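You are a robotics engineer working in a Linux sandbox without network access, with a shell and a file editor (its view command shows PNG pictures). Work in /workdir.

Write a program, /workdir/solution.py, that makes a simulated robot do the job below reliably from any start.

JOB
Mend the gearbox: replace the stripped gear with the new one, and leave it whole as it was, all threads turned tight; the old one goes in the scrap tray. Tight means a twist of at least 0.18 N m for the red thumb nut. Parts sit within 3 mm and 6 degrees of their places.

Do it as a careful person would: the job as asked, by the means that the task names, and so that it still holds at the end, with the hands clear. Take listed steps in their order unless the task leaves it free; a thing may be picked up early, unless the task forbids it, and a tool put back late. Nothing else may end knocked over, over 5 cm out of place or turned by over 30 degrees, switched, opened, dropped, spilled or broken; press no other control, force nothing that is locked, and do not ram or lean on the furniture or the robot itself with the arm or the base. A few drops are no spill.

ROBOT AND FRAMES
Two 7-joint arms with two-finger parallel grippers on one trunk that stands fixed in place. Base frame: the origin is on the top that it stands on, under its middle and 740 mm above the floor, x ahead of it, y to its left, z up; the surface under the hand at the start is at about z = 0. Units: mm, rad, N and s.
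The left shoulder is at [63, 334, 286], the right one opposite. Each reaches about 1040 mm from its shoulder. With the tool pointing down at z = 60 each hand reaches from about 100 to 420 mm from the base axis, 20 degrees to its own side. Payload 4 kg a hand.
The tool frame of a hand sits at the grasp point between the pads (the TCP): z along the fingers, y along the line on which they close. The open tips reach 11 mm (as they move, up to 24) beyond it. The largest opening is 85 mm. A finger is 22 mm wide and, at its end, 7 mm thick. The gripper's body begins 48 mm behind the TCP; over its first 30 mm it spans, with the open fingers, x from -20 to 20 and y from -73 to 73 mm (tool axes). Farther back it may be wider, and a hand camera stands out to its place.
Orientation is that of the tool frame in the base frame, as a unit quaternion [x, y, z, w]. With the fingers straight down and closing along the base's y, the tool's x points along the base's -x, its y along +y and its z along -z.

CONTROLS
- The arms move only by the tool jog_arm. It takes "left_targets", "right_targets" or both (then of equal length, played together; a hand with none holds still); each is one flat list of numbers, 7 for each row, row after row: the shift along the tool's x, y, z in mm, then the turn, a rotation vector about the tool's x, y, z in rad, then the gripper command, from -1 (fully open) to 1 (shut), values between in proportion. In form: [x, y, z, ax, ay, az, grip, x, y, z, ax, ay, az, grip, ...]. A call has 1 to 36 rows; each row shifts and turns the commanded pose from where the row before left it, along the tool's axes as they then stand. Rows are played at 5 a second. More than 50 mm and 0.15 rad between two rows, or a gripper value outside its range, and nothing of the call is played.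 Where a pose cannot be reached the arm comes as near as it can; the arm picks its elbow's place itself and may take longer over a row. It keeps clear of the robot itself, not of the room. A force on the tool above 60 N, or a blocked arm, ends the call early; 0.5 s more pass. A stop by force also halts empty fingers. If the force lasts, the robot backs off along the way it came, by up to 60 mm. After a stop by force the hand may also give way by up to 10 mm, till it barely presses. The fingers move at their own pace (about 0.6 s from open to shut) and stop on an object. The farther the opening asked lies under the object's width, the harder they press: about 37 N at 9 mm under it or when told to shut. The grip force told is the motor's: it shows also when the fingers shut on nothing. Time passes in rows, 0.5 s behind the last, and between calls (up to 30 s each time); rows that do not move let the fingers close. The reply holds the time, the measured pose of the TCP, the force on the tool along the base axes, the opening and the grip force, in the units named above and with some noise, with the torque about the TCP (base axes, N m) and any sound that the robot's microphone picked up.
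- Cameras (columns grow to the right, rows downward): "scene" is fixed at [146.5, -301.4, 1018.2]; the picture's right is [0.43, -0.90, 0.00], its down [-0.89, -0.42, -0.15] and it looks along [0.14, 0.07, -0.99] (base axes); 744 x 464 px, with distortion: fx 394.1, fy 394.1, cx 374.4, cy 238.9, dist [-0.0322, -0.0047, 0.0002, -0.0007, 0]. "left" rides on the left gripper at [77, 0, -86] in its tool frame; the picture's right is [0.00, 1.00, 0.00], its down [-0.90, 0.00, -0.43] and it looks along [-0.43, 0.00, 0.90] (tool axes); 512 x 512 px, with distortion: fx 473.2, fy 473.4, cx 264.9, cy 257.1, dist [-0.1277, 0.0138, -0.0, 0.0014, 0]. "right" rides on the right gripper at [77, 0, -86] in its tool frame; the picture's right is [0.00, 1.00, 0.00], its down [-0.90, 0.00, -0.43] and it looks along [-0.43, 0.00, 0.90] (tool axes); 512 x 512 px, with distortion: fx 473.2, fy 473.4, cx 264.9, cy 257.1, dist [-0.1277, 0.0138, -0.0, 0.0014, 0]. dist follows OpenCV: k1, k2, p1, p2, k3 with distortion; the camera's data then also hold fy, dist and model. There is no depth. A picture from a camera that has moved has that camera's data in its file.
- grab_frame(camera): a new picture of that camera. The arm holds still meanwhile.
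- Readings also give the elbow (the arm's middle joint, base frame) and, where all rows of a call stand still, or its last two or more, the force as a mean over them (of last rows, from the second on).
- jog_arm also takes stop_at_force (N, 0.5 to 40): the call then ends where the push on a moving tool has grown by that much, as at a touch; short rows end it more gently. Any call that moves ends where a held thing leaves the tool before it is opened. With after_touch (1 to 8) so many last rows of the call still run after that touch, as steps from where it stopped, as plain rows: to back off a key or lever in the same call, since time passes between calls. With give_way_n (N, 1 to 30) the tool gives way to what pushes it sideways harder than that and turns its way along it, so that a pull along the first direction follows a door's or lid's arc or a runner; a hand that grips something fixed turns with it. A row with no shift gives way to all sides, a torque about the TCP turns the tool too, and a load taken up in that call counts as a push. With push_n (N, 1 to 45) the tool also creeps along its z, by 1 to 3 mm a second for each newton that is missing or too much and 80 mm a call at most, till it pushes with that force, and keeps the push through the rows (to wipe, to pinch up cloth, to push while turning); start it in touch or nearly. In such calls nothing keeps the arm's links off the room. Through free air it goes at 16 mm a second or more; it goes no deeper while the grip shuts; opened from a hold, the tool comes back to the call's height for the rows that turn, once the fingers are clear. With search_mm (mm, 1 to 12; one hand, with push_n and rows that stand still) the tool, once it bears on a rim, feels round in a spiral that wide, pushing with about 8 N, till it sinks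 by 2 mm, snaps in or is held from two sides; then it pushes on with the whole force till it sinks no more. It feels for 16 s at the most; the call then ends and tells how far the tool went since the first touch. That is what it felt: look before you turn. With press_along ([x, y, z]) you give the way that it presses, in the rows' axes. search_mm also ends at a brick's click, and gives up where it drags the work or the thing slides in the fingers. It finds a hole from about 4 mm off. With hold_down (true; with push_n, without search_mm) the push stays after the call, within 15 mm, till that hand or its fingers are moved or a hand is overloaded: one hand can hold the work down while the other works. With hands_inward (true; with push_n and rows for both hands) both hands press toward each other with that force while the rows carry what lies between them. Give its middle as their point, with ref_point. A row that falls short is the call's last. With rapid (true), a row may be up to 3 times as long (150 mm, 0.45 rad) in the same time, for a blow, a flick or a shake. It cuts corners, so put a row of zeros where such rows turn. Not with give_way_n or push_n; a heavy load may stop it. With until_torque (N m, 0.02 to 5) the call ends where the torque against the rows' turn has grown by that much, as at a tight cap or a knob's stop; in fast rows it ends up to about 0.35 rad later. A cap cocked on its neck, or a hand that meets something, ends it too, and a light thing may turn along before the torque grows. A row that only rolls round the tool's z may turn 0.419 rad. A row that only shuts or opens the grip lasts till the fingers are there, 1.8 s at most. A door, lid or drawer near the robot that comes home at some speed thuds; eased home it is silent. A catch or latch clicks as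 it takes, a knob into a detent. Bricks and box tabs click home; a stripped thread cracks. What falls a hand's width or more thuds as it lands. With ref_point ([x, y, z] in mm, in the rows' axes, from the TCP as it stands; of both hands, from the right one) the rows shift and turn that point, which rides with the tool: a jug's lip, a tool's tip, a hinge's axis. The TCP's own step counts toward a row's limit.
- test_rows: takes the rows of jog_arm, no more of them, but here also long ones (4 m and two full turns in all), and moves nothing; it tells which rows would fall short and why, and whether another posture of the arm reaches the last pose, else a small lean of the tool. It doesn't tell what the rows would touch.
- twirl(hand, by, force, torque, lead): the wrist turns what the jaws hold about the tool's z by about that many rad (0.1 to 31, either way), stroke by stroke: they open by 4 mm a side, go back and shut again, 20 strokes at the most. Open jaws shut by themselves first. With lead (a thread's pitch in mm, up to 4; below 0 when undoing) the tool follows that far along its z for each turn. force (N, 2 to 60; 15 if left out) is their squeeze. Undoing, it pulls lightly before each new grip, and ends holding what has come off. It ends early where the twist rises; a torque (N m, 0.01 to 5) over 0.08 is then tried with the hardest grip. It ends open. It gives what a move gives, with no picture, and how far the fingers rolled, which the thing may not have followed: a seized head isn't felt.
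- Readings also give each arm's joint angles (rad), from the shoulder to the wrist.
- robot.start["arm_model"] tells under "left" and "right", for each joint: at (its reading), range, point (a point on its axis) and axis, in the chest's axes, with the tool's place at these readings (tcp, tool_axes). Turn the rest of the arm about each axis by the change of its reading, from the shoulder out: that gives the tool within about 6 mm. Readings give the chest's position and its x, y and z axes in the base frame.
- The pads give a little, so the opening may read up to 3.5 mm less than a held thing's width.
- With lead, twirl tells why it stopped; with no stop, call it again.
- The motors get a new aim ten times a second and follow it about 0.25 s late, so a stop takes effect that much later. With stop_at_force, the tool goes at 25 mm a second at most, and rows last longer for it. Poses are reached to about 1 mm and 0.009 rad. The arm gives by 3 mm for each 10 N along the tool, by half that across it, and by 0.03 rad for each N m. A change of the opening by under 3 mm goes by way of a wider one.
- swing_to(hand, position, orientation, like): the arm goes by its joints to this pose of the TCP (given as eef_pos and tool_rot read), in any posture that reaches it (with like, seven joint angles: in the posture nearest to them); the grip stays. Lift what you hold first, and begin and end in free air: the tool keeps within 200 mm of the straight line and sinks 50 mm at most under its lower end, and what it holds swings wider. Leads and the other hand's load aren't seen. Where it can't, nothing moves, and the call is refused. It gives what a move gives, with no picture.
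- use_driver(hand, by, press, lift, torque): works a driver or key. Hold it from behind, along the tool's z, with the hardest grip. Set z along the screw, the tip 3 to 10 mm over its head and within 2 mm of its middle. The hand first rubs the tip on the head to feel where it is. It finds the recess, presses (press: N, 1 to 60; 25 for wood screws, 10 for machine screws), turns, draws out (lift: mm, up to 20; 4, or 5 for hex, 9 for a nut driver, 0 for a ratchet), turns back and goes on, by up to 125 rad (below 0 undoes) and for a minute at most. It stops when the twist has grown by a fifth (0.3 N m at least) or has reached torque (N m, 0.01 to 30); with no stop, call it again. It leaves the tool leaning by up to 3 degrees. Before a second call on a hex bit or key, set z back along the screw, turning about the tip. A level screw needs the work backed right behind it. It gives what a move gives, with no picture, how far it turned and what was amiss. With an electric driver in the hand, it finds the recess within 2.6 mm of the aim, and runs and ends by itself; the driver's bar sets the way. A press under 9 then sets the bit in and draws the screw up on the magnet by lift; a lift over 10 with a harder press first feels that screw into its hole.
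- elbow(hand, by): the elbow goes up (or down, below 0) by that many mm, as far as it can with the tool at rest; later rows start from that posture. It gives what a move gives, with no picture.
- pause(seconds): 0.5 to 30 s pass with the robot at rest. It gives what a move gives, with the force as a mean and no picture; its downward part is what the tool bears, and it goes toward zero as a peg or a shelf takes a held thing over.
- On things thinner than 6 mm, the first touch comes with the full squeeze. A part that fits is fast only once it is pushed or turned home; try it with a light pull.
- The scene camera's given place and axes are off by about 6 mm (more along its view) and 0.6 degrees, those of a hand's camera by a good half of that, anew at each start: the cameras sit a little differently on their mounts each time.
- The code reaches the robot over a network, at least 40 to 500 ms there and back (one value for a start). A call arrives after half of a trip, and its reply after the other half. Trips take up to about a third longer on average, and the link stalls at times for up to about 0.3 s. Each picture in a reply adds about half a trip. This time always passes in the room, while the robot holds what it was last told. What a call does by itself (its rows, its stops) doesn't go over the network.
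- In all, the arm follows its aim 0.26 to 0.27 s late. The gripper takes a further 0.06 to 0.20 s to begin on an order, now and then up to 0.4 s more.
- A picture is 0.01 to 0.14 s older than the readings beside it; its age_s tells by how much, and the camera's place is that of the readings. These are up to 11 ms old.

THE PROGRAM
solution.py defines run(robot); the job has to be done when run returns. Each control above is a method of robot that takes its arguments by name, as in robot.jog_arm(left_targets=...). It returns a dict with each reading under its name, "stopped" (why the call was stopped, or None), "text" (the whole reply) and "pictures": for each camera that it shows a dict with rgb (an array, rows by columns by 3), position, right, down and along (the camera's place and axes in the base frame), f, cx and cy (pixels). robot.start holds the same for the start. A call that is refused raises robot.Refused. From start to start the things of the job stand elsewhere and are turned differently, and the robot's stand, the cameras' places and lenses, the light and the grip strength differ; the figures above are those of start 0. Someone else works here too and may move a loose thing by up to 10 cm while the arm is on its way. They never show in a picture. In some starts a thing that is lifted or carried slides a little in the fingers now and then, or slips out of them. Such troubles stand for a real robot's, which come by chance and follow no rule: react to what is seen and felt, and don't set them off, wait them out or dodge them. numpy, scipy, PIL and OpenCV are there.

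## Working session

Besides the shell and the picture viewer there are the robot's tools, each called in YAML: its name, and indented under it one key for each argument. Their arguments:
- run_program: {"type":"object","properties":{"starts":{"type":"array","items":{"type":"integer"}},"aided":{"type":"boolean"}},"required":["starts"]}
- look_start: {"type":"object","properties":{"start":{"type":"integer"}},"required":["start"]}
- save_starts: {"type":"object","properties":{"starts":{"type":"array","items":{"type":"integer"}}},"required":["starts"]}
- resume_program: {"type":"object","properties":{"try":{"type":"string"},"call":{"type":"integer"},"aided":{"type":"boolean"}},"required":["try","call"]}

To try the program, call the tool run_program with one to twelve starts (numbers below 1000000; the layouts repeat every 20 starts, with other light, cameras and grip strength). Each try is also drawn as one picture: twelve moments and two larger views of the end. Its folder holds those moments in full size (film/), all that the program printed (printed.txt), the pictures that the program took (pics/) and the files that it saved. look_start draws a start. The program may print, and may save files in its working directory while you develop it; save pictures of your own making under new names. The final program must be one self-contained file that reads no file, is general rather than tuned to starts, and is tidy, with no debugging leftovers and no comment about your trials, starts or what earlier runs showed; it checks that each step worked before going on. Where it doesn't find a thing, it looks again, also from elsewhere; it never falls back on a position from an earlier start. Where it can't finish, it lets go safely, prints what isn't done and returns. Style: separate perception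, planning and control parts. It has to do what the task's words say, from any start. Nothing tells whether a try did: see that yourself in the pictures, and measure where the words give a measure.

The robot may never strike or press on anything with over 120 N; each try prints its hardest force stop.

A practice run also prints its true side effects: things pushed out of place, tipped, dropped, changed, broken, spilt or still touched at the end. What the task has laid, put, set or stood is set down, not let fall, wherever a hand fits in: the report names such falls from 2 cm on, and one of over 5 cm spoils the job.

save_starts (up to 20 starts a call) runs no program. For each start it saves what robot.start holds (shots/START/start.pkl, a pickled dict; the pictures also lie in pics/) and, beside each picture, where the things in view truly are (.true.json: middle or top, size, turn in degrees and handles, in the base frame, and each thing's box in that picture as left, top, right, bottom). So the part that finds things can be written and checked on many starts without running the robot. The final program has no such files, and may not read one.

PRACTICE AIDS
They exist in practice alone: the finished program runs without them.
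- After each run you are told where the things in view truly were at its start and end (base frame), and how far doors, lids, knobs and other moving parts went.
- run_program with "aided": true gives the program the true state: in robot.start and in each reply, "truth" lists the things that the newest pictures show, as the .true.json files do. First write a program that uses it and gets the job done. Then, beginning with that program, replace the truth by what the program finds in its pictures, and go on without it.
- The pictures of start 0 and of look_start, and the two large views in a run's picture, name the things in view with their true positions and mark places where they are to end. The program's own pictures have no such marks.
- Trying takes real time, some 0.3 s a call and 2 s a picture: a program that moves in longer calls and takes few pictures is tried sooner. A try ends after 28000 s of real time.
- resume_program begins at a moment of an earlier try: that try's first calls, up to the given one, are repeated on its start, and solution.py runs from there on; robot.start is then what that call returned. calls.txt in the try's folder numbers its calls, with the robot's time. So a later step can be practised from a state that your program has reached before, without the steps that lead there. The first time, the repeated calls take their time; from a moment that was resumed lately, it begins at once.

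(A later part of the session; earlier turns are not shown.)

```bash
cd /workdir && awk '$1>1185' runs/031_start93/log.txt | cut -c1-260 | head -60; cat dev/logging_wrap.py
```

```text
1191.8 #604   pick_up right stripped gear<hand pose[215.1 178.5  21.1] y-90.3 t0.0> -> None
1194.7 #606 INJECT stripped gear row 3 of 16 at [187.   90.5 128.4] in box [ 57.5 -28.  128.3]
1196.4 #607   scrap right RAISED Retry('the stripped gear is not in the fingers')
1199.3 #609   put_aside right -> None
1234.1 #631     close_views [215.  178.5  31.1] -> .
1234.1 #631     find_on_axis stripped gear<lost pose[186.9  90.5  92.6] y-90.3 t0.4> -> None
1291.6 #657     close_views [220.9 -33.6   0. ] -> .
1291.6 #657   find stripped gear<tray pose[194.4 -66.4   4. ] y0.0 t0.0> -> None
1291.6 #657       find result TRUE [74.0, 140.0, 22.0] y170.0 t29 mine [194.4 -66.4  14. ] t0
1291.6 #657 bring stripped gear<tray pose[194.4 -66.4   4. ] y0.0 t0.0> tray -> None
1291.6 #658    test_rows: right hand would fall short: row 8, 9, 10, 11 (row 8: the arm would meet the robot's body; short by 24.0 mm and 0.052 rad; no clear posture reaches th
1291.6 #659    test_rows: right hand would fall short: row 8, 9, 10, 11 (row 8: the arm would meet the robot's body; short by 24.0 mm and 0.052 rad; no clear posture reaches th
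1291.6 #660    test_rows: right hand would fall short: row 8, 9, 10, 11 (row 8: the arm would meet the robot's body; short by 32.0 mm and 0.07 rad; no clear posture reaches the
1291.6 #661    test_rows: right hand would fall short: row 8, 9, 10, 11 (row 8: the arm would meet the robot's body; short by 32.0 mm and 0.07 rad; no clear posture reaches the
1291.6 #662    test_rows: right hand would fall short: row 11, 12, 13 (row 11: the arm would meet the robot's body; short by 11.0 mm and 0.105 rad; no clear posture reaches the
1291.6 #663    test_rows: right hand would fall short: row 11, 12, 13 (row 11: the arm would meet the robot's body; short by 11.0 mm and 0.105 rad; no clear posture reaches the
1291.6 #664    test_rows: right hand would fall short: row 13, 14, 15, 16 (row 13: the arm would meet the robot's body; short by 4.0 mm and 0.035 rad; no clear posture reaches 
1291.6 #665    test_rows: right hand would fall short: row 13, 14, 15, 16 (row 13: the arm would meet the robot's body; short by 4.0 mm and 0.035 rad; no clear posture reaches 
1291.6 #666    test_rows: right hand would fall short: row 7, 8, 9, 10 (row 7: the arm would meet the robot's body; short by 11.0 mm and 0.035 rad; no clear posture reaches the
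1291.6 #667    test_rows: right hand would fall short: row 8, 9, 10, 11 (row 8: the arm would meet the robot's body; short by 24.0 mm and 0.052 rad; no clear posture reaches th
1291.6 #668    test_rows: right hand would fall short: row 7, 8, 9, 10 (row 7: the arm would meet the robot's body; short by 14.0 mm and 0.052 rad; no clear posture reaches the
1291.6 #669    test_rows: right hand would fall short: row 8, 9, 10, 11 (row 8: the arm would meet the robot's body; short by 32.0 mm and 0.07 rad; no clear posture reaches the
1291.6 #670    test_rows: right hand would fall short: row 11, 12, 13 (row 11: the arm would meet the robot's body; short by 11.0 mm and 0.105 rad; no clear posture reaches the
1291.6 #671    test_rows: right hand would fall short: row 11, 12, 13 (row 11: the arm would meet the robot's body; short by 11.0 mm and 0.105 rad; no clear posture reaches the
1291.6 #672    test_rows: right hand would fall short: row 13, 14, 15, 16 (row 13: the arm would meet the robot's body; short by 4.0 mm and 0.035 rad; no clear posture reaches 
1291.6 #673    test_rows: right hand would fall short: row 13, 14, 15, 16 (row 13: the arm would meet the robot's body; short by 4.0 mm and 0.035 rad; no clear posture reaches 
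1307.7 #675   pick_up right new gear<table pose[163.5 407.3   0. ] y-70.3 t0.0> RAISED Retry('the right hand found no way')
1307.7 #676    test_rows: right hand would fall short: row 10, 11, 12, 13 (row 10: the arm would meet the robot's body; short by 21.0 mm and 0.035 rad; no clear posture reaches
1307.7 #677    test_rows: right hand would fall short: row 10, 11, 12 (row 10: the arm would meet the robot's body; short by 15.0 mm and 0.035 rad; no clear posture reaches the
1307.7 #678    test_rows: right hand would fall short: row 10, 11, 12, 13 (row 10: the arm would meet the robot's body; short by 27.0 mm and 0.052 rad; no clear posture reaches
1307.7 #679    test_rows: right hand would fall short: row 10, 11, 12 (row 10: the arm would meet the robot's body; short by 22.0 mm and 0.035 rad; no clear posture reaches the
1307.7 #680    test_rows: right hand would fall short: row 10, 11, 12 (row 10: the arm would meet the robot's body; short by 18.0 mm and 0.017 rad; no clear posture reaches the
1307.7 #681    test_rows: right hand would fall short: row 10, 11, 12 (row 10: the arm would meet the robot's body; short by 18.0 mm and 0.017 rad; no clear posture reaches the
1307.7 #682    test_rows: right hand would fall short: row 10, 11, 12 (row 10: the arm would meet the robot's body; short by 25.0 mm and 0.017 rad; no clear posture reaches the
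1307.7 #683    test_rows: right hand would fall short: row 10, 11, 12 (row 10: the arm would meet the robot's body; short by 22.0 mm and 0.017 rad; no clear posture reaches the
1307.7 #683   pick_up right new gear<table pose[163.5 407.3   0. ] y-70.3 t0.0> RAISED Retry('the right hand found no way')
1307.7 #684    test_rows: right hand would fall short: row 10, 11, 12, 13 (row 10: the arm would meet the robot's body; short by 21.0 mm and 0.035 rad; no clear posture reaches
1307.7 #685    test_rows: right hand would fall short: row 10, 11, 12 (row 10: the arm would meet the robot's body; short by 15.0 mm and 0.035 rad; no clear posture reaches the
1307.7 #686    test_rows: right hand would fall short: row 10, 11, 12, 13 (row 10: the arm would meet the robot's body; short by 27.0 mm and 0.052 rad; no clear posture reaches
1307.7 #687    test_rows: right hand would fall short: row 10, 11, 12 (row 10: the arm would meet the robot's body; short by 22.0 mm and 0.035 rad; no clear posture reaches the
1307.7 #688    test_rows: right hand would fall short: row 10, 11, 12 (row 10: the arm would meet the robot's body; short by 18.0 mm and 0.017 rad; no clear posture reaches the
1307.7 #689    test_rows: right hand would fall short: row 10, 11, 12 (row 10: the arm would meet the robot's body; short by 18.0 mm and 0.017 rad; no clear posture reaches the
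1307.7 #690    test_rows: right hand would fall short: row 10, 11, 12 (row 10: the arm would meet the robot's body; short by 25.0 mm and 0.017 rad; no clear posture reaches the
1307.7 #691    test_rows: right hand would fall short: row 10, 11, 12 (row 10: the arm would meet the robot's body; short by 22.0 mm and 0.017 rad; no clear posture reaches the
1307.7 #691   pick_up right new gear<table pose[163.5 407.3   0. ] y-70.3 t0.0> RAISED Retry('the right hand found no way')
1307.7 #692    test_rows: right hand would fall short: row 10, 11, 12, 13 (row 10: the arm would meet the robot's body; short by 21.0 mm and 0.035 rad; no clear posture reaches
1307.7 #693    test_rows: right hand would fall short: row 10, 11, 12 (row 10: the arm would meet the robot's body; short by 15.0 mm and 0.035 rad; no clear posture reaches the
1307.7 #694    test_rows: right hand would fall short: row 10, 11, 12, 13 (row 10: the arm would meet the robot's body; short by 27.0 mm and 0.052 rad; no clear posture reaches
1307.7 #695    test_rows: right hand would fall short: row 10, 11, 12 (row 10: the arm would meet the robot's body; short by 22.0 mm and 0.035 rad; no clear posture reaches the
1307.7 #696    test_rows: right hand would fall short: row 10, 11, 12 (row 10: the arm would meet the robot's body; short by 18.0 mm and 0.017 rad; no clear posture reaches the
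1307.7 #697    test_rows: right hand would fall short: row 10, 11, 12 (row 10: the arm would meet the robot's body; short by 18.0 mm and 0.017 rad; no clear posture reaches the
1307.7 #698    test_rows: right hand would fall short: row 10, 11, 12 (row 10: the arm would meet the robot's body; short by 25.0 mm and 0.017 rad; no clear posture reaches the
1307.7 #699    test_rows: right hand would fall short: row 10, 11, 12 (row 10: the arm would meet the robot's body; short by 22.0 mm and 0.017 rad; no clear posture reaches the
1307.7 #699   pick_up right new gear<table pose[163.5 407.3   0. ] y-70.3 t0.0> RAISED Retry('the right hand found no way')
1307.7 #700    test_rows: right hand would fall short: row 10, 11, 12, 13 (row 10: the arm would meet the robot's body; short by 21.0 mm and 0.035 rad; no clear posture reaches
1307.7 #701    test_rows: right hand would fall short: row 10, 11, 12 (row 10: the arm would meet the robot's body; short by 15.0 mm and 0.035 rad; no clear posture reaches the
1307.7 #702    test_rows: right hand would fall short: row 10, 11, 12, 13 (row 10: the arm would meet the robot's body; short by 27.0 mm and 0.052 rad; no clear posture reaches
1307.7 #703    test_rows: right hand would fall short: row 10, 11, 12 (row 10: the arm would meet the robot's body; short by 22.0 mm and 0.035 rad; no clear posture reaches the
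1307.7 #704    test_rows: right hand would fall short: row 10, 11, 12 (row 10: the arm would meet the robot's body; short by 18.0 mm and 0.017 rad; no clear posture reaches the
1307.7 #705    test_rows: right hand would fall short: row 10, 11, 12 (row 10: the arm would meet the robot's body; short by 18.0 mm and 0.017 rad; no clear posture reaches the


# ---- development only: logging
import pickle, time, traceback, functools
np.set_printoptions(precision=1, suppress=True, linewidth=220)
LOG=open('log.txt','w'); PICS=open('pics.pk','wb'); STATE=dict(t=0,calls=0,truth=[],tag='',job=None,real=time.time(),n=0)
def say(*a): print('%6.1f #%d'%(STATE['t'],STATE['calls']),*a,file=LOG,flush=True)
class Spy:
    def __init__(s,r): s.r=r; s.start=r.start; s.Refused=r.Refused
    def __getattr__(s,name):
        f=getattr(s.r,name)
        def call(**k):
            STATE['calls']+=1
            rep=f(**k); STATE['t']=rep.get('t',STATE['t']); STATE['truth']=rep.get('truth',[])
            if name=='grab_frame':
                p=dict(rep['pictures'][k['camera']]); p['rgb']=cv2.imencode('.png',p['rgb'])[1]; J=STATE['job']
                h=[h for h in J.hands if h.side==k['camera']]; h=h[0] if h else None
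                pickle.dump(dict(n=STATE['n'],tag=STATE['tag'],cam=k['camera'],pic=p,truth=STATE['truth'],t=STATE['t'],tool=h and h.pose,width=h and h.width,mount=h and h.camera.mount,on_tool=h and h.camera.on_tool,box=J.bench.box,
                    load=h and h.hold and h.hold.part.name,held=h and h.hold and h.hold.pose,tray=J.bench.tray,parts=[(q.kind.name,q.place,q.pose) for q in J.bench.parts]),PICS); PICS.flush(); STATE['n']+=1
            elif name=='test_rows':
                if 'every row' not in rep['text']: say('   test_rows:',rep['text'][:150])
            elif rep.get('stopped') or 'sound' in rep['text'] or 'short' in rep['text'] or 'leant' in rep['text']:
                side='left' if 'left_targets' in k or k.get('hand')=='left' else 'right'
                say('   reply',np.array(rep[side+'_eef_pos']),'F',np.array(rep[side+'_ft_force']),'w',rep[side+'_gripper_width'],' | '.join(l for l in rep['text'].split('\n') if not l.startswith(('left_','right_','chest','t:','left joints','right joints'))).split('; the commanded')[0].replace('the force on the tool changed by as much as was asked','touch')[:230])
            return rep
        return call
def brief(x):
    if isinstance(x,Hand): return x.side
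    if isinstance(x,Part): return x.kind.name+'<%s %s>'%(x.place,'' if x.pose is None else brief(x.pose))
    if isinstance(x,np.ndarray) and x.shape in ((3,),(5,)): return str(x)
    if isinstance(x,Kind): return x.name
    if isinstance(x,Option): return 'opt%s h%.2f l%.2f c%.1f'%(x.stance[:3],x.stance[3],x.stance[4],x.cost)
    if isinstance(x,np.ndarray) and x.shape==(4,4): return 'pose%s y%.1f t%.1f'%(x[:3,3],np.degrees(yaw_of(x)),np.degrees(tilt_of(x)))
    if isinstance(x,(float,np.floating)): return '%.2f'%x
    if isinstance(x,(str,int,bool,np.bool_,type(None))): return str(x)
    if isinstance(x,(list,tuple)) and len(x)<4: return '['+','.join(brief(y) for y in x)+']'
    return '.'
def trace(cls,*names):
    for name in names:
        def wrapd(f,name):
            @functools.wraps(f)
            def g(*a,**k):
                old=STATE['tag']; STATE['tag']=old+'/'+name+''.join(':'+x.kind.name for x in a if isinstance(x,Part))
                try: r=f(*a,**k)
                except Exception as e: say('  '*old.count('/')+name,*[b for b in map(brief,a) if b!='.'],'RAISED',repr(e)[:150]); raise
                finally: STATE['tag']=old
                say('  '*old.count('/')+name,*[b for b in map(brief,a) if b!='.'],'->',brief(r)); return r
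            return g
        if cls is None: globals()[name]=wrapd(globals()[name],name)
        else:
            g=wrapd(getattr(cls,name),name); setattr(cls,name,staticmethod(g) if isinstance(cls.__dict__[name],staticmethod) else g)
```

```bash
cd /workdir && cat src/20_planning.py
```

```text
# ======================================================================================================
# Planning
# ======================================================================================================

LEANS = (0.0, 0.12, -0.12, 0.24, -0.24, 0.35, -0.35)
MOST_ROLL = 2.6         # of the hand from the middle of its wrist's range
LEAST_BEND = 0.12       # a wrist that comes nearer to being straight throws the elbow aside
TRAVEL_FLOOR = 48.0     # loose things that stand where they are not expected are lower than this
LOW = 165.0             # a hand at this height carries any part over the gearbox
HIGH = 340.0            # a hand at this height is over everything on the table
SHELF = (185.0, 540.0)  # how far the shelf reaches out from the wall, and the height that stays under it
STEEPEST = (-0.9, 1.05)     # the leans between which a fallen part can be turned over
BERTH = 11.0            # that a travelling hand keeps from everything
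LEAST_ROOM = 22.0       # round a part that is set down
THINNEST = 7.0          # fingers that shut farther than this hold nothing
JAW_PLAY = 12.0         # the fingers come down round a part with so much to spare


class Arm:
    """What an arm can reach, judged by the distance from its shoulder to its wrist."""

    def __init__(self, model, chest):
        points = np.array(model["point"]) + chest
        self.upper, self.fore = np.linalg.norm(points[[3, 5]] - points[[1, 3]], axis=1)
        self.shoulder = np.array([*points[0, :2], points[1, 2]])
        self.tool = np.linalg.norm(points[5] - chest - model["tcp"])
        self.nearest, self.farthest = sorted(np.abs(self.upper + self.fore * np.exp(1j * np.array(model["range"][3]))))
        self.most_bend = model["range"][5][1]
        self.roll_sign = -np.sign(np.array(model["axis"][6]) @ np.array(model["tool_axes"][2]))

    def azimuth(self, point):
        return bearing(np.asarray(point[:2]) - self.shoulder[:2])

    def unwound(self, point, heading, joints=None):
        """The heading, give or take whole turns, that the wrist has with these joint angles, or else
        the one nearest to the middle of its range."""
        middle = self.azimuth(point) + (0 if joints is None else self.roll_sign * joints[6])
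        return middle + wrap(heading - middle)

    def polar(self, azimuth, radius, z, roll=0.0, lean=0.0):
        return np.array([*(self.shoulder[:2] + radius * direction(azimuth)), z, azimuth + roll, lean])

    def as_polar(self, stance):
        azimuth, radius = self.azimuth(stance), np.linalg.norm(stance[:2] - self.shoulder[:2])
        return np.array([azimuth, radius, stance[2], stance[3] - azimuth, stance[4]])

    def forearm(self, stance):
        """The frame at the wrist whose x runs along the forearm, when the elbow is at its highest."""
        wrist = carried(tool_frame(stance), (0, 0, -self.tool))
        offset = wrist - self.shoulder
        distance = np.linalg.norm(offset)
        cosine = (distance ** 2 + self.fore ** 2 - self.upper ** 2) / (2 * distance * self.fore)
        slope = np.arcsin(offset[2] / distance) - np.arccos(np.clip(cosine, -1, 1))
        return tool_frame((*wrist, bearing(offset), slope))

    def margin(self, stance):
        """How far the wrist is from the limits of its reach and of its bend; below 0 beyond them."""
        forearm = self.forearm(stance)
        offset = forearm[:3, 3] - self.shoulder
        distance = np.linalg.norm(offset)
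        along, sideways, inward = tool_frame(stance)[:3, 2] @ forearm[:3, :3]
        bend = min(self.most_bend - np.arccos(min(along, 1)), 5 * (np.hypot(max(inward, 0), sideways) - LEAST_BEND))
        return min(distance - self.nearest, self.farthest - distance, np.hypot(*offset[:2]) - 130, 200 * bend)

    def swivel(self, stance, elbow):
        """By how much the elbow is turned aside from its highest place."""
        along = self.forearm(stance)[:3, 3] - self.shoulder
        aside = np.cross(UP, along)
        above = np.cross(along, aside) / np.linalg.norm(along)
        return np.arctan2((elbow - self.shoulder) @ aside, (elbow - self.shoulder) @ above)

    def links(self, stance, elbow=None):
        """The arm as spheres (x, y, z, radius). The elbow, at its highest unless given, has room to sway."""
        forearm = self.forearm(stance)
        elbow = carried(forearm, (-self.fore, 0, 0)) if elbow is None else elbow
        joints = np.column_stack([[self.shoulder, elbow, forearm[:3, 3], stance[:3]], (46, 85, 58, 58)])
        camera = [*carried(tool_frame(stance), HAND_CAMERA), 50]
        return np.vstack([*np.linspace(joints[:-1], joints[1:], 7)[1:], camera])[1:]


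class Bench:
    """The table and all that is known to stand on it."""

    FAR = 40.0      # clearances are not told apart beyond this

    def __init__(self, arms):
        self.map = TableMap()
        self.box = self.tray = None
        self.parts, self.strays = [], []
        self.pillars = [Solid(upright(*foot), HIGH, 56) for foot in [(0, 0)] + [arm.shoulder[:2] for arm in arms]]

    def set_box(self, box):
        """Notes where the gearbox stands, with all its parts in it but the new gear."""
        self.box = box
        seats = [(NUT, (*stud, NUT_SEAT)) for stud in STUDS] + list(SEATS.items())
        self.parts = [Part(kind, box @ upright(*seat), box @ upright(*seat)) for kind, seat in seats]
        self.part(NEW_GEAR).pose, self.part(NEW_GEAR).place = None, "lost"
        self.map.leave_out(Solid(box, 0, half=(106, 82)), 24)

    def set_tray(self, tray):
        self.tray = tray
        self.map.leave_out(Solid(tray, 0, half=(TRAY[0] / 2, TRAY[1] / 2)), 24)

    def part(self, kind):
        return next(part for part in self.parts if part.kind is kind)

    def in_tray(self, part):
        middle = carried(np.linalg.inv(self.tray), part.kind.middle(part.pose))
        return (np.abs(middle) < (TRAY[0] / 2 - 24, TRAY[1] / 2 - 24, TRAY[2])).all()

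    def is_vacant(self, point, without):
        """Whether no other part is known to be at a point."""
        return all(solid.distance(point) > 0 for part in self.parts if part is not without and part.pose is not None
                   for solid in part.kind.solids(part.pose))

    def solids(self, without=None):
        solids = self.pillars + self.strays
        solids += [] if self.box is None else housing_solids(self.box)
        solids += [] if self.tray is None else tray_solids(self.tray)
        for part in self.parts:
            if part is not without and part.place == "lost" and part.pose is not None:
                solids += [Solid(self.box, STUD_TOP + part.kind.height, half=(105, 50))]     # it may be perched there
            elif part is not without and part.place not in ("hand", "lost"):
                solids += part.kind.solids(part.pose)
        return solids

    def to_furniture(self, points):
        """How far points are from the wall and from the shelf on it."""
        wall = self.map.to_wall(points)
        return np.minimum(wall, np.hypot(np.maximum(wall - SHELF[0], 0), np.maximum(SHELF[1] - points[..., 2], 0)))

    def clearance(self, frames, spheres, without=None, floor=-np.inf):
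        """For each frame, how near spheres that ride with it come to anything."""
        frames = np.asarray(frames)
        points = np.einsum("fij,sj->fsi", frames[:, :3, :3], spheres[:, :3]) + frames[:, None, :3, 3]
        radii = np.broadcast_to(spheres[:, 3], points.shape[:2])
        gaps = np.min([self.map.distance(points), points[..., 2] - floor, self.to_furniture(points)], axis=0) - radii
        for solid in self.solids(without):
            reach, size = radii + self.FAR, solid.radius + np.hypot(*solid.half)
            near = points[..., 2] - reach < solid.pose[2, 3] + solid.top
            near &= np.abs(points[..., :2] - solid.pose[:2, 3]).max(axis=-1) < reach + size
            gaps[near] = np.minimum(gaps[near], solid.distance(points[near]) - radii[near])
        return np.minimum(gaps.min(axis=1), self.FAR)

    def room_around(self, points, without=None):
        """How far points of the table are from the nearest thing."""
        solids = self.solids(without) + ([] if self.tray is None else [Solid(self.tray, 0, 20, (45, 35))])
        return np.min([self.map.room_around(points, 0)] + [solid.flat_distance(points) for solid in solids], axis=0)


@dataclass
class Option:
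    """A stance to work at, how far the hand must be able to rise from it, and what speaks against it."""
    stance: np.ndarray
    rise: float
    cost: float = 0.0
    width: float = None         # of a fallen part between the fingers
    turn_to: float = None       # the lean at which that is to be set down

    @property
    def hover(self):
        return raised(self.stance, self.rise)


def rated(bench, arm, options, opening, part=None, least=1.0):
    """The options that the arm reaches and that leave the hand room beside all but the part, the best first."""
    options = [option for option in options if abs(arm.as_polar(option.stance)[3]) <= MOST_ROLL
               and min(arm.margin(option.stance), arm.margin(raised(option.hover, 20))) > 6]
    if not options:
        return []
    gaps = bench.clearance([tool_frame(option.stance) for option in options], hand_spheres(opening), part)
    misses = [] if part is None else part.misses
    for option, gap in zip(options, gaps):
        missed = sum((np.abs(option.stance - miss) < (15, 15, 15, 0.3, 0.4)).all() for miss in misses)
        cramped = max(0.0, 25 - min(arm.margin(option.stance), arm.margin(option.hover)))
        option.cost += (12 / (max(gap, 0) + 2) + 12 * max(-gap, 0) + 6 * abs(option.stance[4]) + cramped / 20
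                        + 0.15 * arm.as_polar(option.stance)[3] ** 2 + 15 * missed)
    return sorted((option for option, gap in zip(options, gaps) if gap >= least), key=lambda option: option.cost)


def nearest(options, former):
    """Of options that were worked out anew, the one whose heading is nearest to that of a former one."""
    if not options:
        raise Retry("the hand has no room there")
    return min(options, key=lambda option: abs(option.stance[3] - former.stance[3]))


def grip_stance(kind, pose, heading, lean):
    """The stance that holds an upright part by the ends of the fingers."""
    tips = kind.grip_height + 11 * abs(np.sin(lean))
    pad = min(kind.height - tips, 14) / 2
    return stance_with((0, 0, finger_reach(kind.grip_width) - pad), carried(pose, (0, 0, tips + pad)), heading, lean)


def rise_from(kind, pose):
    """How far a part is lifted from where it stands before it travels."""
    return (STUD_TOP + 14 if pose[2, 3] > 15 else TRAVEL_FLOOR + 14) - pose[2, 3] + (8 if kind in (NUT, COVER) else 0)


def grip_headings(kind, pose):
    """The pads lie on two teeth each of a pinion, and along the cover's short or long sides."""
    if kind.pinion:
        return yaw_of(pose) + (np.arange(PINION_TEETH) + 0.5) * TURN / PINION_TEETH
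    if kind is COVER:
        return yaw_of(pose) + np.array([1, 3]) * TURN / 4
    return yaw_of(pose) + np.arange(16) * TURN / 16


def grips(bench, arm, part, pose, leans=LEANS):
    """The ways to hold the part when it stands at this pose."""
    kind = part.kind
    options = [Option(grip_stance(kind, pose, arm.unwound(pose[:3, 3], heading), lean), rise_from(kind, pose))
               for lean in leans for heading in grip_headings(kind, pose)]
    return rated(bench, arm, options, kind.grip_width + JAW_PLAY, part)


def lowest_at(lean, points):
    """The height, from the TCP, of the lowest of points that ride with a hand at this lean."""
    return carried(tool_frame((0, 0, 0, 0, lean)), points)[:, 2].min()


def righting(kind, lean, tilt):
    """The lean at which to set down a fallen part, held at this lean and tilted by so much towards the
    heading, and a cost: upright if that can be reached, else on its side, else only in a better place."""
    best = np.clip(lean + tilt, *STEEPEST)
    left = abs(lean + tilt - best)
    if left < (1.2 if kind.teeth else STANDING):
        return best, 8 * left
    if abs(tilt) > 1.9 and left < np.pi / 2:
        return lean + tilt - np.copysign(np.pi / 2, tilt), 12
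    return lean, 24


def side_grips(bench, arm, part, play, least):
    """The ways to hold a fallen part by its widest tier. Where the fingers close across its axis, leaning
    the hand turns it towards upright; any other grip only serves to take it to a better place.
    The fingers come down with this play, and with the least room."""
    kind, pose = part.kind, part.pose
    middle, body = carried(pose, (0, 0, np.mean(max(kind.tiers)[1:]))), carried(pose, kind.rims(12))
    found = []
    for heading in arm.unwound(middle, bearing(pose[:2, 2]) + np.arange(12) * TURN / 12):
        closing = direction(heading + TURN / 4)
        width = 2 * np.abs((body - middle)[:, :2] @ closing).max()
        fingers, options = np.vstack(finger_bodies(width, 0)), []
        tilt = np.arctan2(pose[:2, 2] @ direction(heading), pose[2, 2])
        tilts = [tilt, tilt - np.copysign(np.pi if kind.reversible else TURN, tilt)]
        for lean, across in product(np.arange(STEEPEST[0], STEEPEST[1] + 0.01, 0.15), (-8, -4, 0, 4, 8)):
            turn_to, cost = min((righting(kind, lean, tilt) for tilt in tilts), key=lambda way: way[1])
            if abs(pose[:2, 2] @ closing) > STANDING:
                turn_to, cost = lean, 28
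            ways = []
            for depth in (3, 5, 7, 10):
                stance = stance_with((across, 0, finger_reach(width) - depth), middle, heading, lean)
                held = carried(np.linalg.inv(tool_frame(stance)), body)
                drop = max(lowest_at(turn_to, held) - lowest_at(turn_to, fingers), 0)
                if stance[2] + lowest_at(lean, fingers) > 1.5 and drop < 12:
                    off_middle = abs(across) + abs(depth - 7)
                    ways.append(Option(stance, 75, cost + drop / 2 + off_middle / 6, width, turn_to))
            options += sorted(ways, key=lambda option: option.cost)[:1]
        found += rated(bench, arm, options, width + play, part, least)[:8]
    return sorted(found, key=lambda option: option.cost)


def stance_holding(arm, hold, pose):
    """The stance that brings a held part to an upright pose."""
    heading = yaw_of(pose) - yaw_of(tool_frame((0, 0, 0, 0, hold.lean)) @ hold.pose)
    return stance_with(hold.pose[:3, 3], pose[:3, 3], arm.unwound(pose[:3, 3], heading), hold.lean)


def meshed_seat(bench, part):
    """A part's seat; a gear's is turned so that its wheel meshes with the pinion that drives it.
    A gear's yaw is that of a tooth of its pinion and of a gap in its wheel."""
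    driver = {GREEN_GEAR: NEW_GEAR, ORANGE_GEAR: GREEN_GEAR}.get(part.kind)
    if driver is None:
        return part.seat
    turned = wrap(yaw_of(bench.part(driver).pose) - yaw_of(bench.box), TURN / PINION_TEETH)
    return part.seat @ upright(0, 0, 0, -turned * PINION_TEETH / part.kind.teeth)


def placings(bench, arm, hold):
    """The ways to put a held part on its seat."""
    kind, seat = hold.part.kind, meshed_seat(bench, hold.part)
    count = 1 if kind is COVER else kind.teeth or 16
    options = [Option(stance_holding(arm, hold, seat @ upright(0, 0, 0, i * TURN / count)), rise_from(kind, seat))
               for i in range(count)]
    return rated(bench, arm, options, hold.width + JAW_PLAY, hold.part)


def jiggle(arm, hold, pose, radius):
    """Stances that move a held part in circles of up to this radius about a pose, and rock it."""
    rock = 0.14 if hold.part.kind.teeth else 0.012
    return [stance_holding(arm, hold, pose @ upright(*radius * np.sin(np.pi * share) * direction(4 * TURN * share), 0,
                                                     rock * np.sin(1.5 * TURN * share)))
            for share in np.arange(1, 33) / 32]


def settings(bench, arm, hold, lean, spot):
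    """The ways to bring a held part down on a spot (x, y, z) with the hand at this lean."""
    kind = hold.part.kind
    lowest = lowest_at(lean, np.vstack([carried(hold.pose, kind.rims(12)), *finger_bodies(hold.width, 0)]))
    rise, options = rise_from(kind, rigid(spot)), []
    for roll in np.arange(-5, 6) * 0.5:
        stance = stance_with(kind.middle(hold.pose), spot, arm.azimuth(spot) + roll, lean)
        top_outward = (tool_frame(stance) @ hold.pose)[:2, 2] @ direction(arm.azimuth(spot))
        options.append(Option(at_height(stance, spot[2] - lowest), rise, 4 * max(top_outward, 0)))
    return rated(bench, arm, options, hold.width + JAW_PLAY, hold.part)


def free_spots(bench, arms, part):
    """Points of the table with room for the part, those that are roomy and handy for the arms first."""
    spots = bench.map.cells[::3, ::3].reshape(-1, 2)
    room = bench.room_around(spots, part) - (PLATE[1] / 2 if part.kind is COVER else part.kind.radius)
    cost = (np.linalg.norm(spots - bench.box[:2, 3], axis=1)
            + 3 * np.maximum(0, 65 - room) + 6 * np.maximum(0, 45 - room)
            + 2 * np.maximum(0, 150 - bench.map.room_around(spots, 100))
            + 3 * np.maximum(0, arms[0].shoulder[0] + 110 - spots[:, 0])
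            + 2 * np.maximum(0, SHELF[0] + 60 - bench.map.to_wall(spots)))
    usable = room > LEAST_ROOM
    for arm in arms:
        radius = np.linalg.norm(spots - arm.shoulder[:2], axis=1)
        cost += 2 * np.maximum(0, np.abs(radius - 460) - 130) + 6 * np.maximum(0, np.abs(radius - 460) - 200)
        usable &= radius < arm.farthest
    return [np.append(spots[i], 0) for i in np.argsort(cost) if usable[i]]


def parkings(bench, arms, hold, lean, accept=None):
    """Ways for the first of the arms to set a held part down on free table, at one spot after another."""
    rim, given = carried(hold.pose, hold.part.kind.spheres()[:, :3]), []
    for least, spot in product((30, 14), free_spots(bench, arms, hold.part)[:400]):
        if any(np.linalg.norm(spot - other) < 60 for other in given):
            continue
        options = settings(bench, arms[0], hold, lean, spot)
        if options and hold.part.kind is COVER:
            rims = np.array([carried(tool_frame(option.stance), rim) for option in options])
            gaps = bench.room_around(rims, hold.part).min(axis=1)
            options = [option for option, gap in zip(options, gaps) if gap > least]
        if options and (accept is None or accept(rigid(spot))):
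            given.append(spot)
            yield from options[:2]


def sweep(arm, *stances):
    """Close stances on the way that swings the arm round its shoulder from each stance to the next."""
    way = []
    for start, end in zip(stances, stances[1:]):
        first, last = arm.as_polar(start), arm.as_polar(end)
        length = np.hypot(np.linalg.norm((last - first)[1:3]), (last[0] - first[0]) * max(first[1], last[1]))
        count = int(max(length / 40, (abs(end[3] - start[3]) + abs(end[4] - start[4])) / 0.13)) + 1
        way += [arm.polar(*(first + (last - first) * (i + 1) / count)) for i in range(count)]
    return way


class Router:
    """Finds ways through the air for a hand and its load, past the things on the bench and the other arm."""

    def __init__(self, bench, arm, spheres, other_links):
        self.bench, self.arm, self.spheres, self.other_links = bench, arm, spheres, other_links

    def room(self, stances, **options):
        return self.bench.clearance([tool_frame(stance) for stance in stances], self.spheres, **options)

    def elbow_room(self, stances):
        """For each stance, how near the arm comes to the other arm or to the furniture."""
        links, other = np.array([self.arm.links(stance) for stance in stances]), self.other_links
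        apart = (np.linalg.norm(links[:, :, None, :3] - other[:, :3], axis=-1) - other[:, 3]).min(axis=2)
        return (np.minimum(apart, self.bench.to_furniture(links[..., :3])) - links[..., 3]).min(axis=1)

    def easing(self, stance):
        """The stance, and those that take a steep lean out of the hand on the spot as far as it has room."""
        way = [stance] + between(stance, [*stance[:4], np.clip(stance[4], min(LEANS), max(LEANS))], 1, 0.13)
        free = (self.room(way[1:]) > 2) & [self.arm.margin(step) > 2 for step in way[1:]] & (abs(stance[4]) > 0.4)
        return way[:1 + np.cumprod(free).sum()]

    def routes(self, start, goal, ceiling, roundabout):
        """Routes from start to goal, the lowest first; roundabout ones too if so told. Each is a way up and
        a way across and down. They keep a berth from everything, except near an end that has no such room."""
        arm, berth = self.arm, BERTH if roundabout else 2 * BERTH
        out, back = self.easing(start), self.easing(goal)
        elbow_room = self.elbow_room(out + back)
        least_elbow_room, least_margin = min(0, elbow_room[:len(out)].min() - 5), min(2, arm.margin(start) - 2)
        if elbow_room.min() <= least_elbow_room:
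            return
        lowest = min(start[2], goal[2])
        for z in np.arange(lowest, max(start[2], goal[2], ceiling) + 25, 25):
            first, last = (at_height(end, max(end[2], z)) for end in (out[-1], back[-1]))
            if z > lowest and min(arm.margin(first), arm.margin(last)) < least_margin:
                continue
            ends = self.room([raised(end, by) for end in (first, last) for by in (0, 30, 60)])
            least = np.clip(ends.reshape(2, 3).max(axis=1) - 2, 2, berth)
            if (ends[::3] <= least).any():
                continue
            for stops in chain([[]], detours(arm, first, last) if roundabout else []):
                way = sweep(arm, first, *stops, last)
                growth = 2 * np.arange(len(way))
                need = np.minimum(least[0] + growth, least[1] + growth[::-1]).clip(max=berth)
                if (all(arm.margin(stance) > least_margin for stance in way)
                        and (self.room(way, floor=TRAVEL_FLOOR) > need).all()
                        and self.elbow_room(way).min() > least_elbow_room):
                    yield out[1:] + [first], [first, *way, last, *back[::-1]]
                    break


def detours(arm, first, last):
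    """Lists of stops on the way from one stance to another."""
    ends = np.array([arm.as_polar(first), arm.as_polar(last)])
    ends[:, 2] = ends[:, 2].max()
    middle = ends.mean(axis=0)
    for radius in sorted(range(260, 700, 60), key=lambda radius: abs(radius - middle[1])):
        yield [arm.polar(middle[0], radius, *middle[2:])]
        yield [arm.polar(end[0], radius, *end[2:]) for end in ends]
    for azimuth, radius in product((middle[0], *ends[:, 0]), (450, 340, 560)):
        yield [arm.polar(azimuth, radius, *end[2:]) for end in ends]
    for aside, azimuth in product((0.3, -0.3, 0.6, -0.6), ends[:, 0]):
        yield [arm.polar(azimuth + aside, *end[1:]) for end in ends]


def viewpoints(bench, arm, target, distance, rolls):
    """For each roll, a stance from which the camera looks down at the target, if the arm has one."""
    stances = []
    for roll in rolls:
        options = [Option(stance_with(HAND_CAMERA + (distance + more) * np.array([-0.33, 0, 0.944]), target,
                                      arm.azimuth(target) + roll, lean), 0, more / 30)
                   for lean in (0.0, 0.2, -0.2, 0.35, -0.35) for more in (0, 40, 80)]
        stances += [option.stance for option in rated(bench, arm, options, OPEN, least=2 * BERTH)[:1]]
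    return stances


def lookouts(bench, arm):
    """Points spread over the arm's own side of the table that it can look at from high up."""
    points = np.array([arm.polar(azimuth, radius, 0)[:3] for radius, step in ((300, 0.8), (540, -0.45), (780, 0.32))
                       for azimuth in np.arange(-1.9, 1.91, abs(step))[::int(np.sign(step))]])
    bare = bench.map.cells[bench.map.height == 0]
    points = points[points[:, 1] * np.sign(arm.shoulder[1]) > -100]
    return [point for point in points if (np.linalg.norm(bare - point[:2], axis=1) < 100).any()]


def resting_stances(bench, arm, present, other, busy):
    """Stances high up that keep an arm away from the other as that works at the busy points, the best first."""
    stances = np.array([arm.polar(azimuth, radius, HIGH) for azimuth in np.arange(-20, 21) * 0.1
                        for radius in (300, 380, 460)])
    stances = stances[bench.map.to_wall(stances) > SHELF[0] + 70]
    shares = np.linspace(0, 1, 6)[:, None, None]
    own, others = (who.shoulder[:2] + shares * (np.asarray(ends)[:, :2] - who.shoulder[:2])
                   for who, ends in ((arm, stances), (other, busy)))
    gaps = np.linalg.norm(own[:, :, None] - others.reshape(-1, 2), axis=-1).min(axis=2)
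    cost = np.maximum(0, 420 - gaps).sum(axis=0) + 0.2 * np.linalg.norm(stances[:, :3] - present[:3], axis=1)
    return stances[np.argsort(cost)]


def nut_stance(nut, heading, lean, turned=0.0):
    """The stance that holds a nut on its stud when it is undone by this angle."""
    height = NUT_SEAT + np.clip(turned, 0, THREAD + TURN) / TURN * PITCH
    return grip_stance(NUT, upright(*nut.seat[:2, 3], height), heading, lean)


def arc(start, end, lean):
    """Headings from start to end, start left out, a row apart; a leaning hand turns more slowly."""
    return np.linspace(start, end, int(abs(end - start) / (0.4 if lean == 0 else 0.135)) + 2)[1:]


def turning_span(bench, arm, nut, lean):
    """The widest span of headings through which a hand at this lean can turn a nut."""
    headings = arm.azimuth(nut.seat[:3, 3]) + np.linspace(-2.2, 2.2, 23)
    stances = [nut_stance(nut, heading, lean) for heading in headings]
    free = bench.clearance([tool_frame(stance) for stance in stances], hand_spheres(NUT.grip_width + JAW_PLAY), nut) > 2
    free &= [min(arm.margin(stance), arm.margin(raised(stance, 50))) > 6 for stance in stances]
    runs = [(first, last) for first, last in combinations(range(len(headings)), 2) if free[first:last + 1].all()]
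    return headings[list(max(runs, key=lambda run: run[1] - run[0], default=(11, 11)))]


def nut_lean(bench, arm, nut):
    """The lean with which a nut is best turned."""
    def merit(lean):
        return np.ptp(turning_span(bench, arm, nut, lean)) * (1.6 if lean == 0 else 1 - abs(lean))

    return max(LEANS, key=merit)


def tray_spots(tray):
    return carried(tray, [(x, y, TRAY_FLOOR) for x, y in ((0, 0), (18, 0), (-18, 0), (0, 10), (0, -10))])


def leans_for(bench, arm, part, pose):
    """The leans with which an arm can hold the part at a pose."""
    return {option.stance[4] for option in grips(bench, arm, part, pose)}


def leans_at_goal(bench, arm, part, goal):
    if goal == "tray":
        return set().union(*(leans_for(bench, arm, part, rigid(spot)) for spot in tray_spots(bench.tray)[:3]))
    if goal == "seat":
        return {nut_lean(bench, arm, part)} if part.kind is NUT else leans_for(bench, arm, part, part.seat)
    return set(LEANS)
```

```bash
cd /workdir && cat src/30_control.py
```

```text
# ======================================================================================================
# Control
# ======================================================================================================

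class Hand:
    """One arm: keeps track of the pose it was told, and plays stances as rows."""

    ROWS_PER_CALL = 36
    SHIFT, TURN_STEP, ROLL_STEP = 45.0, 0.14, 0.41

    def __init__(self, robot, side):
        self.robot, self.side = robot, side
        self.arm = Arm(robot.start["arm_model"][side], robot.start["chest position"])
        self.pose = self.force = self.moment = self.width = self.joints = self.elbow = None     # as last read
        self.aim = self.stance = None                                                           # as last told
        self.opening = OPEN
        self.hold = self.stopped = None
        self._read(robot.start)
        self._take_up(0.0)
        self.camera = Camera(np.linalg.inv(self.pose) @ camera_pose(robot.start["pictures"][side]))

    def _read(self, reply):
        def reading(name):
            return np.array(reply[f"{self.side}_{name}"], float)

        self.pose = rigid(reading("eef_pos"), Rotation.from_quat(reading("tool_rot")).as_rotvec())
        self.force, self.moment, self.width = reading("ft_force"), reading("moment"), float(reading("gripper_width"))
        self.joints, self.elbow = reading("joint angles"), reading("elbow")

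    def _take_up(self, lean):
        """Goes on from the measured pose, after the arm has ended elsewhere than it was told."""
        self.aim = self.pose.copy()
        measured = np.arctan2(self.pose[2, 0], -self.pose[2, 2])
        heading = self.arm.unwound(self.pose[:2, 3], bearing(self.pose[:2, 1]) + TURN / 4, self.joints)
        self.stance = np.array([*self.pose[:3, 3], heading, lean if abs(measured - lean) < 0.02 else measured])

    @staticmethod
    def _rows(aim, steps, long_rows=False):
        """The rows for steps (stance, opening), rounded as the robot rounds them, and the aim after each."""
        rows, aims = [], []
        for stance, opening in steps:
            step = np.linalg.inv(aim) @ tool_frame(stance)
            shift, turn = step[:3, 3], Rotation.from_matrix(step[:3, :3]).as_rotvec()
            if not long_rows and abs(turn[2]) > 0.145 and np.hypot(*turn[:2]) < 0.02:
                turn[:2] = shift[:2] = 0
            elif not long_rows:
                turn *= 0.148 / max(np.linalg.norm(turn), 0.148)
            shift, turn = shift.round(1), turn.round(3)
            aim = aim @ rigid(shift, turn)
            rows += [*shift.tolist(), *turn.tolist(), round(1 - 2 * float(opening) / OPEN, 3)]
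            aims.append(aim)
        return rows, aims

    def _miss(self, aim):
        """How far the hand is from an aim, where 1 is more than its give and play can account for."""
        off = np.linalg.inv(aim) @ self.pose
        return np.hypot(np.linalg.norm(off[:3, 3]) / 7, Rotation.from_matrix(off[:3, :3]).magnitude() / 0.06)

    def _play_call(self, steps, options):
        before = self.aim
        rows, aims = self._rows(before, steps)
        try:
            reply = self.robot.jog_arm(**{f"{self.side}_targets": rows}, **options)
        except self.robot.Refused as refusal:
            raise Retry(f"a move of the {self.side} arm was refused: {refusal}") from refusal
        self._read(reply)
        self.stopped = reply["stopped"]
        last = int(np.argmin([self._miss(aim) for aim in aims])) if self.stopped else len(steps) - 1
        self.aim, self.stance, self.opening = aims[last], np.array(steps[last][0]), steps[last][1]
        if self.stopped and "row's line" in self.stopped:
            way = aims[-1][:3, 3] - before[:3, 3]
            shift = way * (way @ (self.pose[:3, 3] - self.aim[:3, 3])) / max(way @ way, 1e-9)
            self.aim, self.stance = rigid(shift) @ self.aim, self.stance + [*shift, 0, 0]
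            return False
        if not self.stopped and self._miss(self.aim) > 1:
            self.settle()
        if self.stopped or self._miss(self.aim) > 1 or "push_n" in options:
            self._take_up(self.stance[4])
            return False
        return True

    def play(self, steps, **options):
        """Plays steps (stance, opening). Tells whether all were played, with no stop and none falling short."""
        off = np.abs(self.aim[:3] - tool_frame(self.stance)[:3]).max(axis=0)
        if off @ (50, 50, 50, 1) > 0.3:
            steps = [(self.stance, self.opening)] * (1 + int(12 * off[:3].max())) + steps
        played = all(self._play_call(steps[first:first + self.ROWS_PER_CALL], options)
                     for first in range(0, len(steps), self.ROWS_PER_CALL))
        if self.hold and self.opening == 0 and not self.holding:
            raise Retry(f"the {self.hold.part.name} is not in the fingers")
        return played

    def steps(self, path, opening=None, shift=SHIFT, start=None):
        start, stances = self.stance if start is None else start, []
        for end in path:
            on_the_spot = start[4] == end[4] == 0 and np.allclose(start[:3], end[:3], rtol=0, atol=(0.01, 0.01, 1))
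            stances += between(start, end, shift, self.ROLL_STEP if on_the_spot else self.TURN_STEP)
            start = end
        return [(stance, self.opening if opening is None else opening) for stance in stances]

    def move(self, *path, shift=SHIFT, **options):
        return self.play(self.steps(path, shift=shift), **options)

    def travel(self, up, across, opening=None):
        """Follows a route in legs. Turning the hand takes the elbow aside, so that is lifted before each."""
        steps = self.steps(up) + self.steps(across, opening, start=up[-1])
        stances = [self.stance] + [stance for stance, _ in steps]
        turns = np.diff([self.arm.as_polar(stance)[3:] for stance in stances], axis=0)
        legs = np.cumsum(np.abs(turns) @ (1, 4)) // 2.4
        for leg in np.unique(legs):
            self.lift_elbow()
            if not self.play([step for step, number in zip(steps, legs) if number == leg]):
                return False
        return True

    def feel_to(self, stance, force, step=4.0):
        """Goes to the stance unless the hand meets something first; tells whether it got there."""
        return self.move(stance, shift=step, stop_at_force=force)

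    def press(self, path, force, **options):
        """Follows the stances while it pushes down with this force."""
        self.move(*path, push_n=force, press_along=(-self.aim[2, :3]).round(3).tolist(), **options)

    def pause(self):
        self._read(self.robot.pause(seconds=0.5))

    def settle(self):
        """Waits till the hand has stopped creeping."""
        for _ in range(5):
            before = self.pose
            self.pause()
            if np.linalg.norm((self.pose - before)[:3, 3]) < 0.4:
                break

    def align(self, stance):
        """Goes to a stance in free air and takes out what the arm misses it by."""
        if not self.move(stance):
            raise Retry(f"the {self.side} hand did not get in line: {self.stopped}")
        for _ in range(3):
            self.settle()
            miss = (self.pose - tool_frame(stance))[:3]
            tips_aside = np.linalg.norm(miss[:2] @ (0, 0, 25, 1))
            if tips_aside < 0.4 and abs(miss[2, 3]) < 1 and np.abs(miss[:, :3]).max() < 0.006:
                break
            self.aim = rigid(-0.2 * miss[:, 3]) @ self.pose
            self.play([])

    def set_opening(self, opening):
        self.play([(self.stance, opening)])

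    def twist(self, point):
        """The torque that the hand holds against about the vertical through a point, as a mean of two readings."""
        def reading():
            return self.moment[2] + np.cross(self.pose[:3, 3] - point, self.force)[2] / 1000

        first = reading()
        self.pause()
        return (first + reading()) / 2

    def can_follow(self, path):
        """Asks the robot whether the arm can follow the stances from where it is."""
        thinned = path[:1] + path[1:-3:len(path) // 20 + 2] + path[1:][-3:]
        steps = [(stance, self.opening) for start, end in zip([self.stance] + thinned, thinned)
                 for stance in between(start, end, 1000, 0.9)]
        rows, _ = self._rows(self.aim, steps, long_rows=True)
        try:
            return "every row is in reach" in self.robot.test_rows(**{f"{self.side}_targets": rows})["text"]
        except self.robot.Refused:
            return False

    def lift_elbow(self):
        """Brings the elbow back up if it is turned aside."""
        if abs(self.arm.swivel(self.stance, self.elbow)) > 0.3:
            try:
                self._read(self.robot.elbow(hand=self.side, by=300))
            except self.robot.Refused:
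                return
            self._take_up(self.stance[4])

    def look(self):
        self.settle()
        picture = self.robot.grab_frame(camera=self.side)["pictures"][self.side]
        return View(picture, self.camera, self.pose, self.width)

    def spheres(self, opening=None):
        """The hand and its load."""
        if self.hold is None:
            return hand_spheres(self.opening if opening is None else opening)
        load = self.hold.part.kind.spheres()
        load[:, :3] = carried(self.hold.pose, load[:, :3])
        return np.vstack([hand_spheres(self.hold.width), load])

    @property
    def load_pose(self):
        return self.pose @ self.hold.pose

    @property
    def holding(self):
        return self.hold is not None and self.opening == 0 and self.width > THINNEST
```

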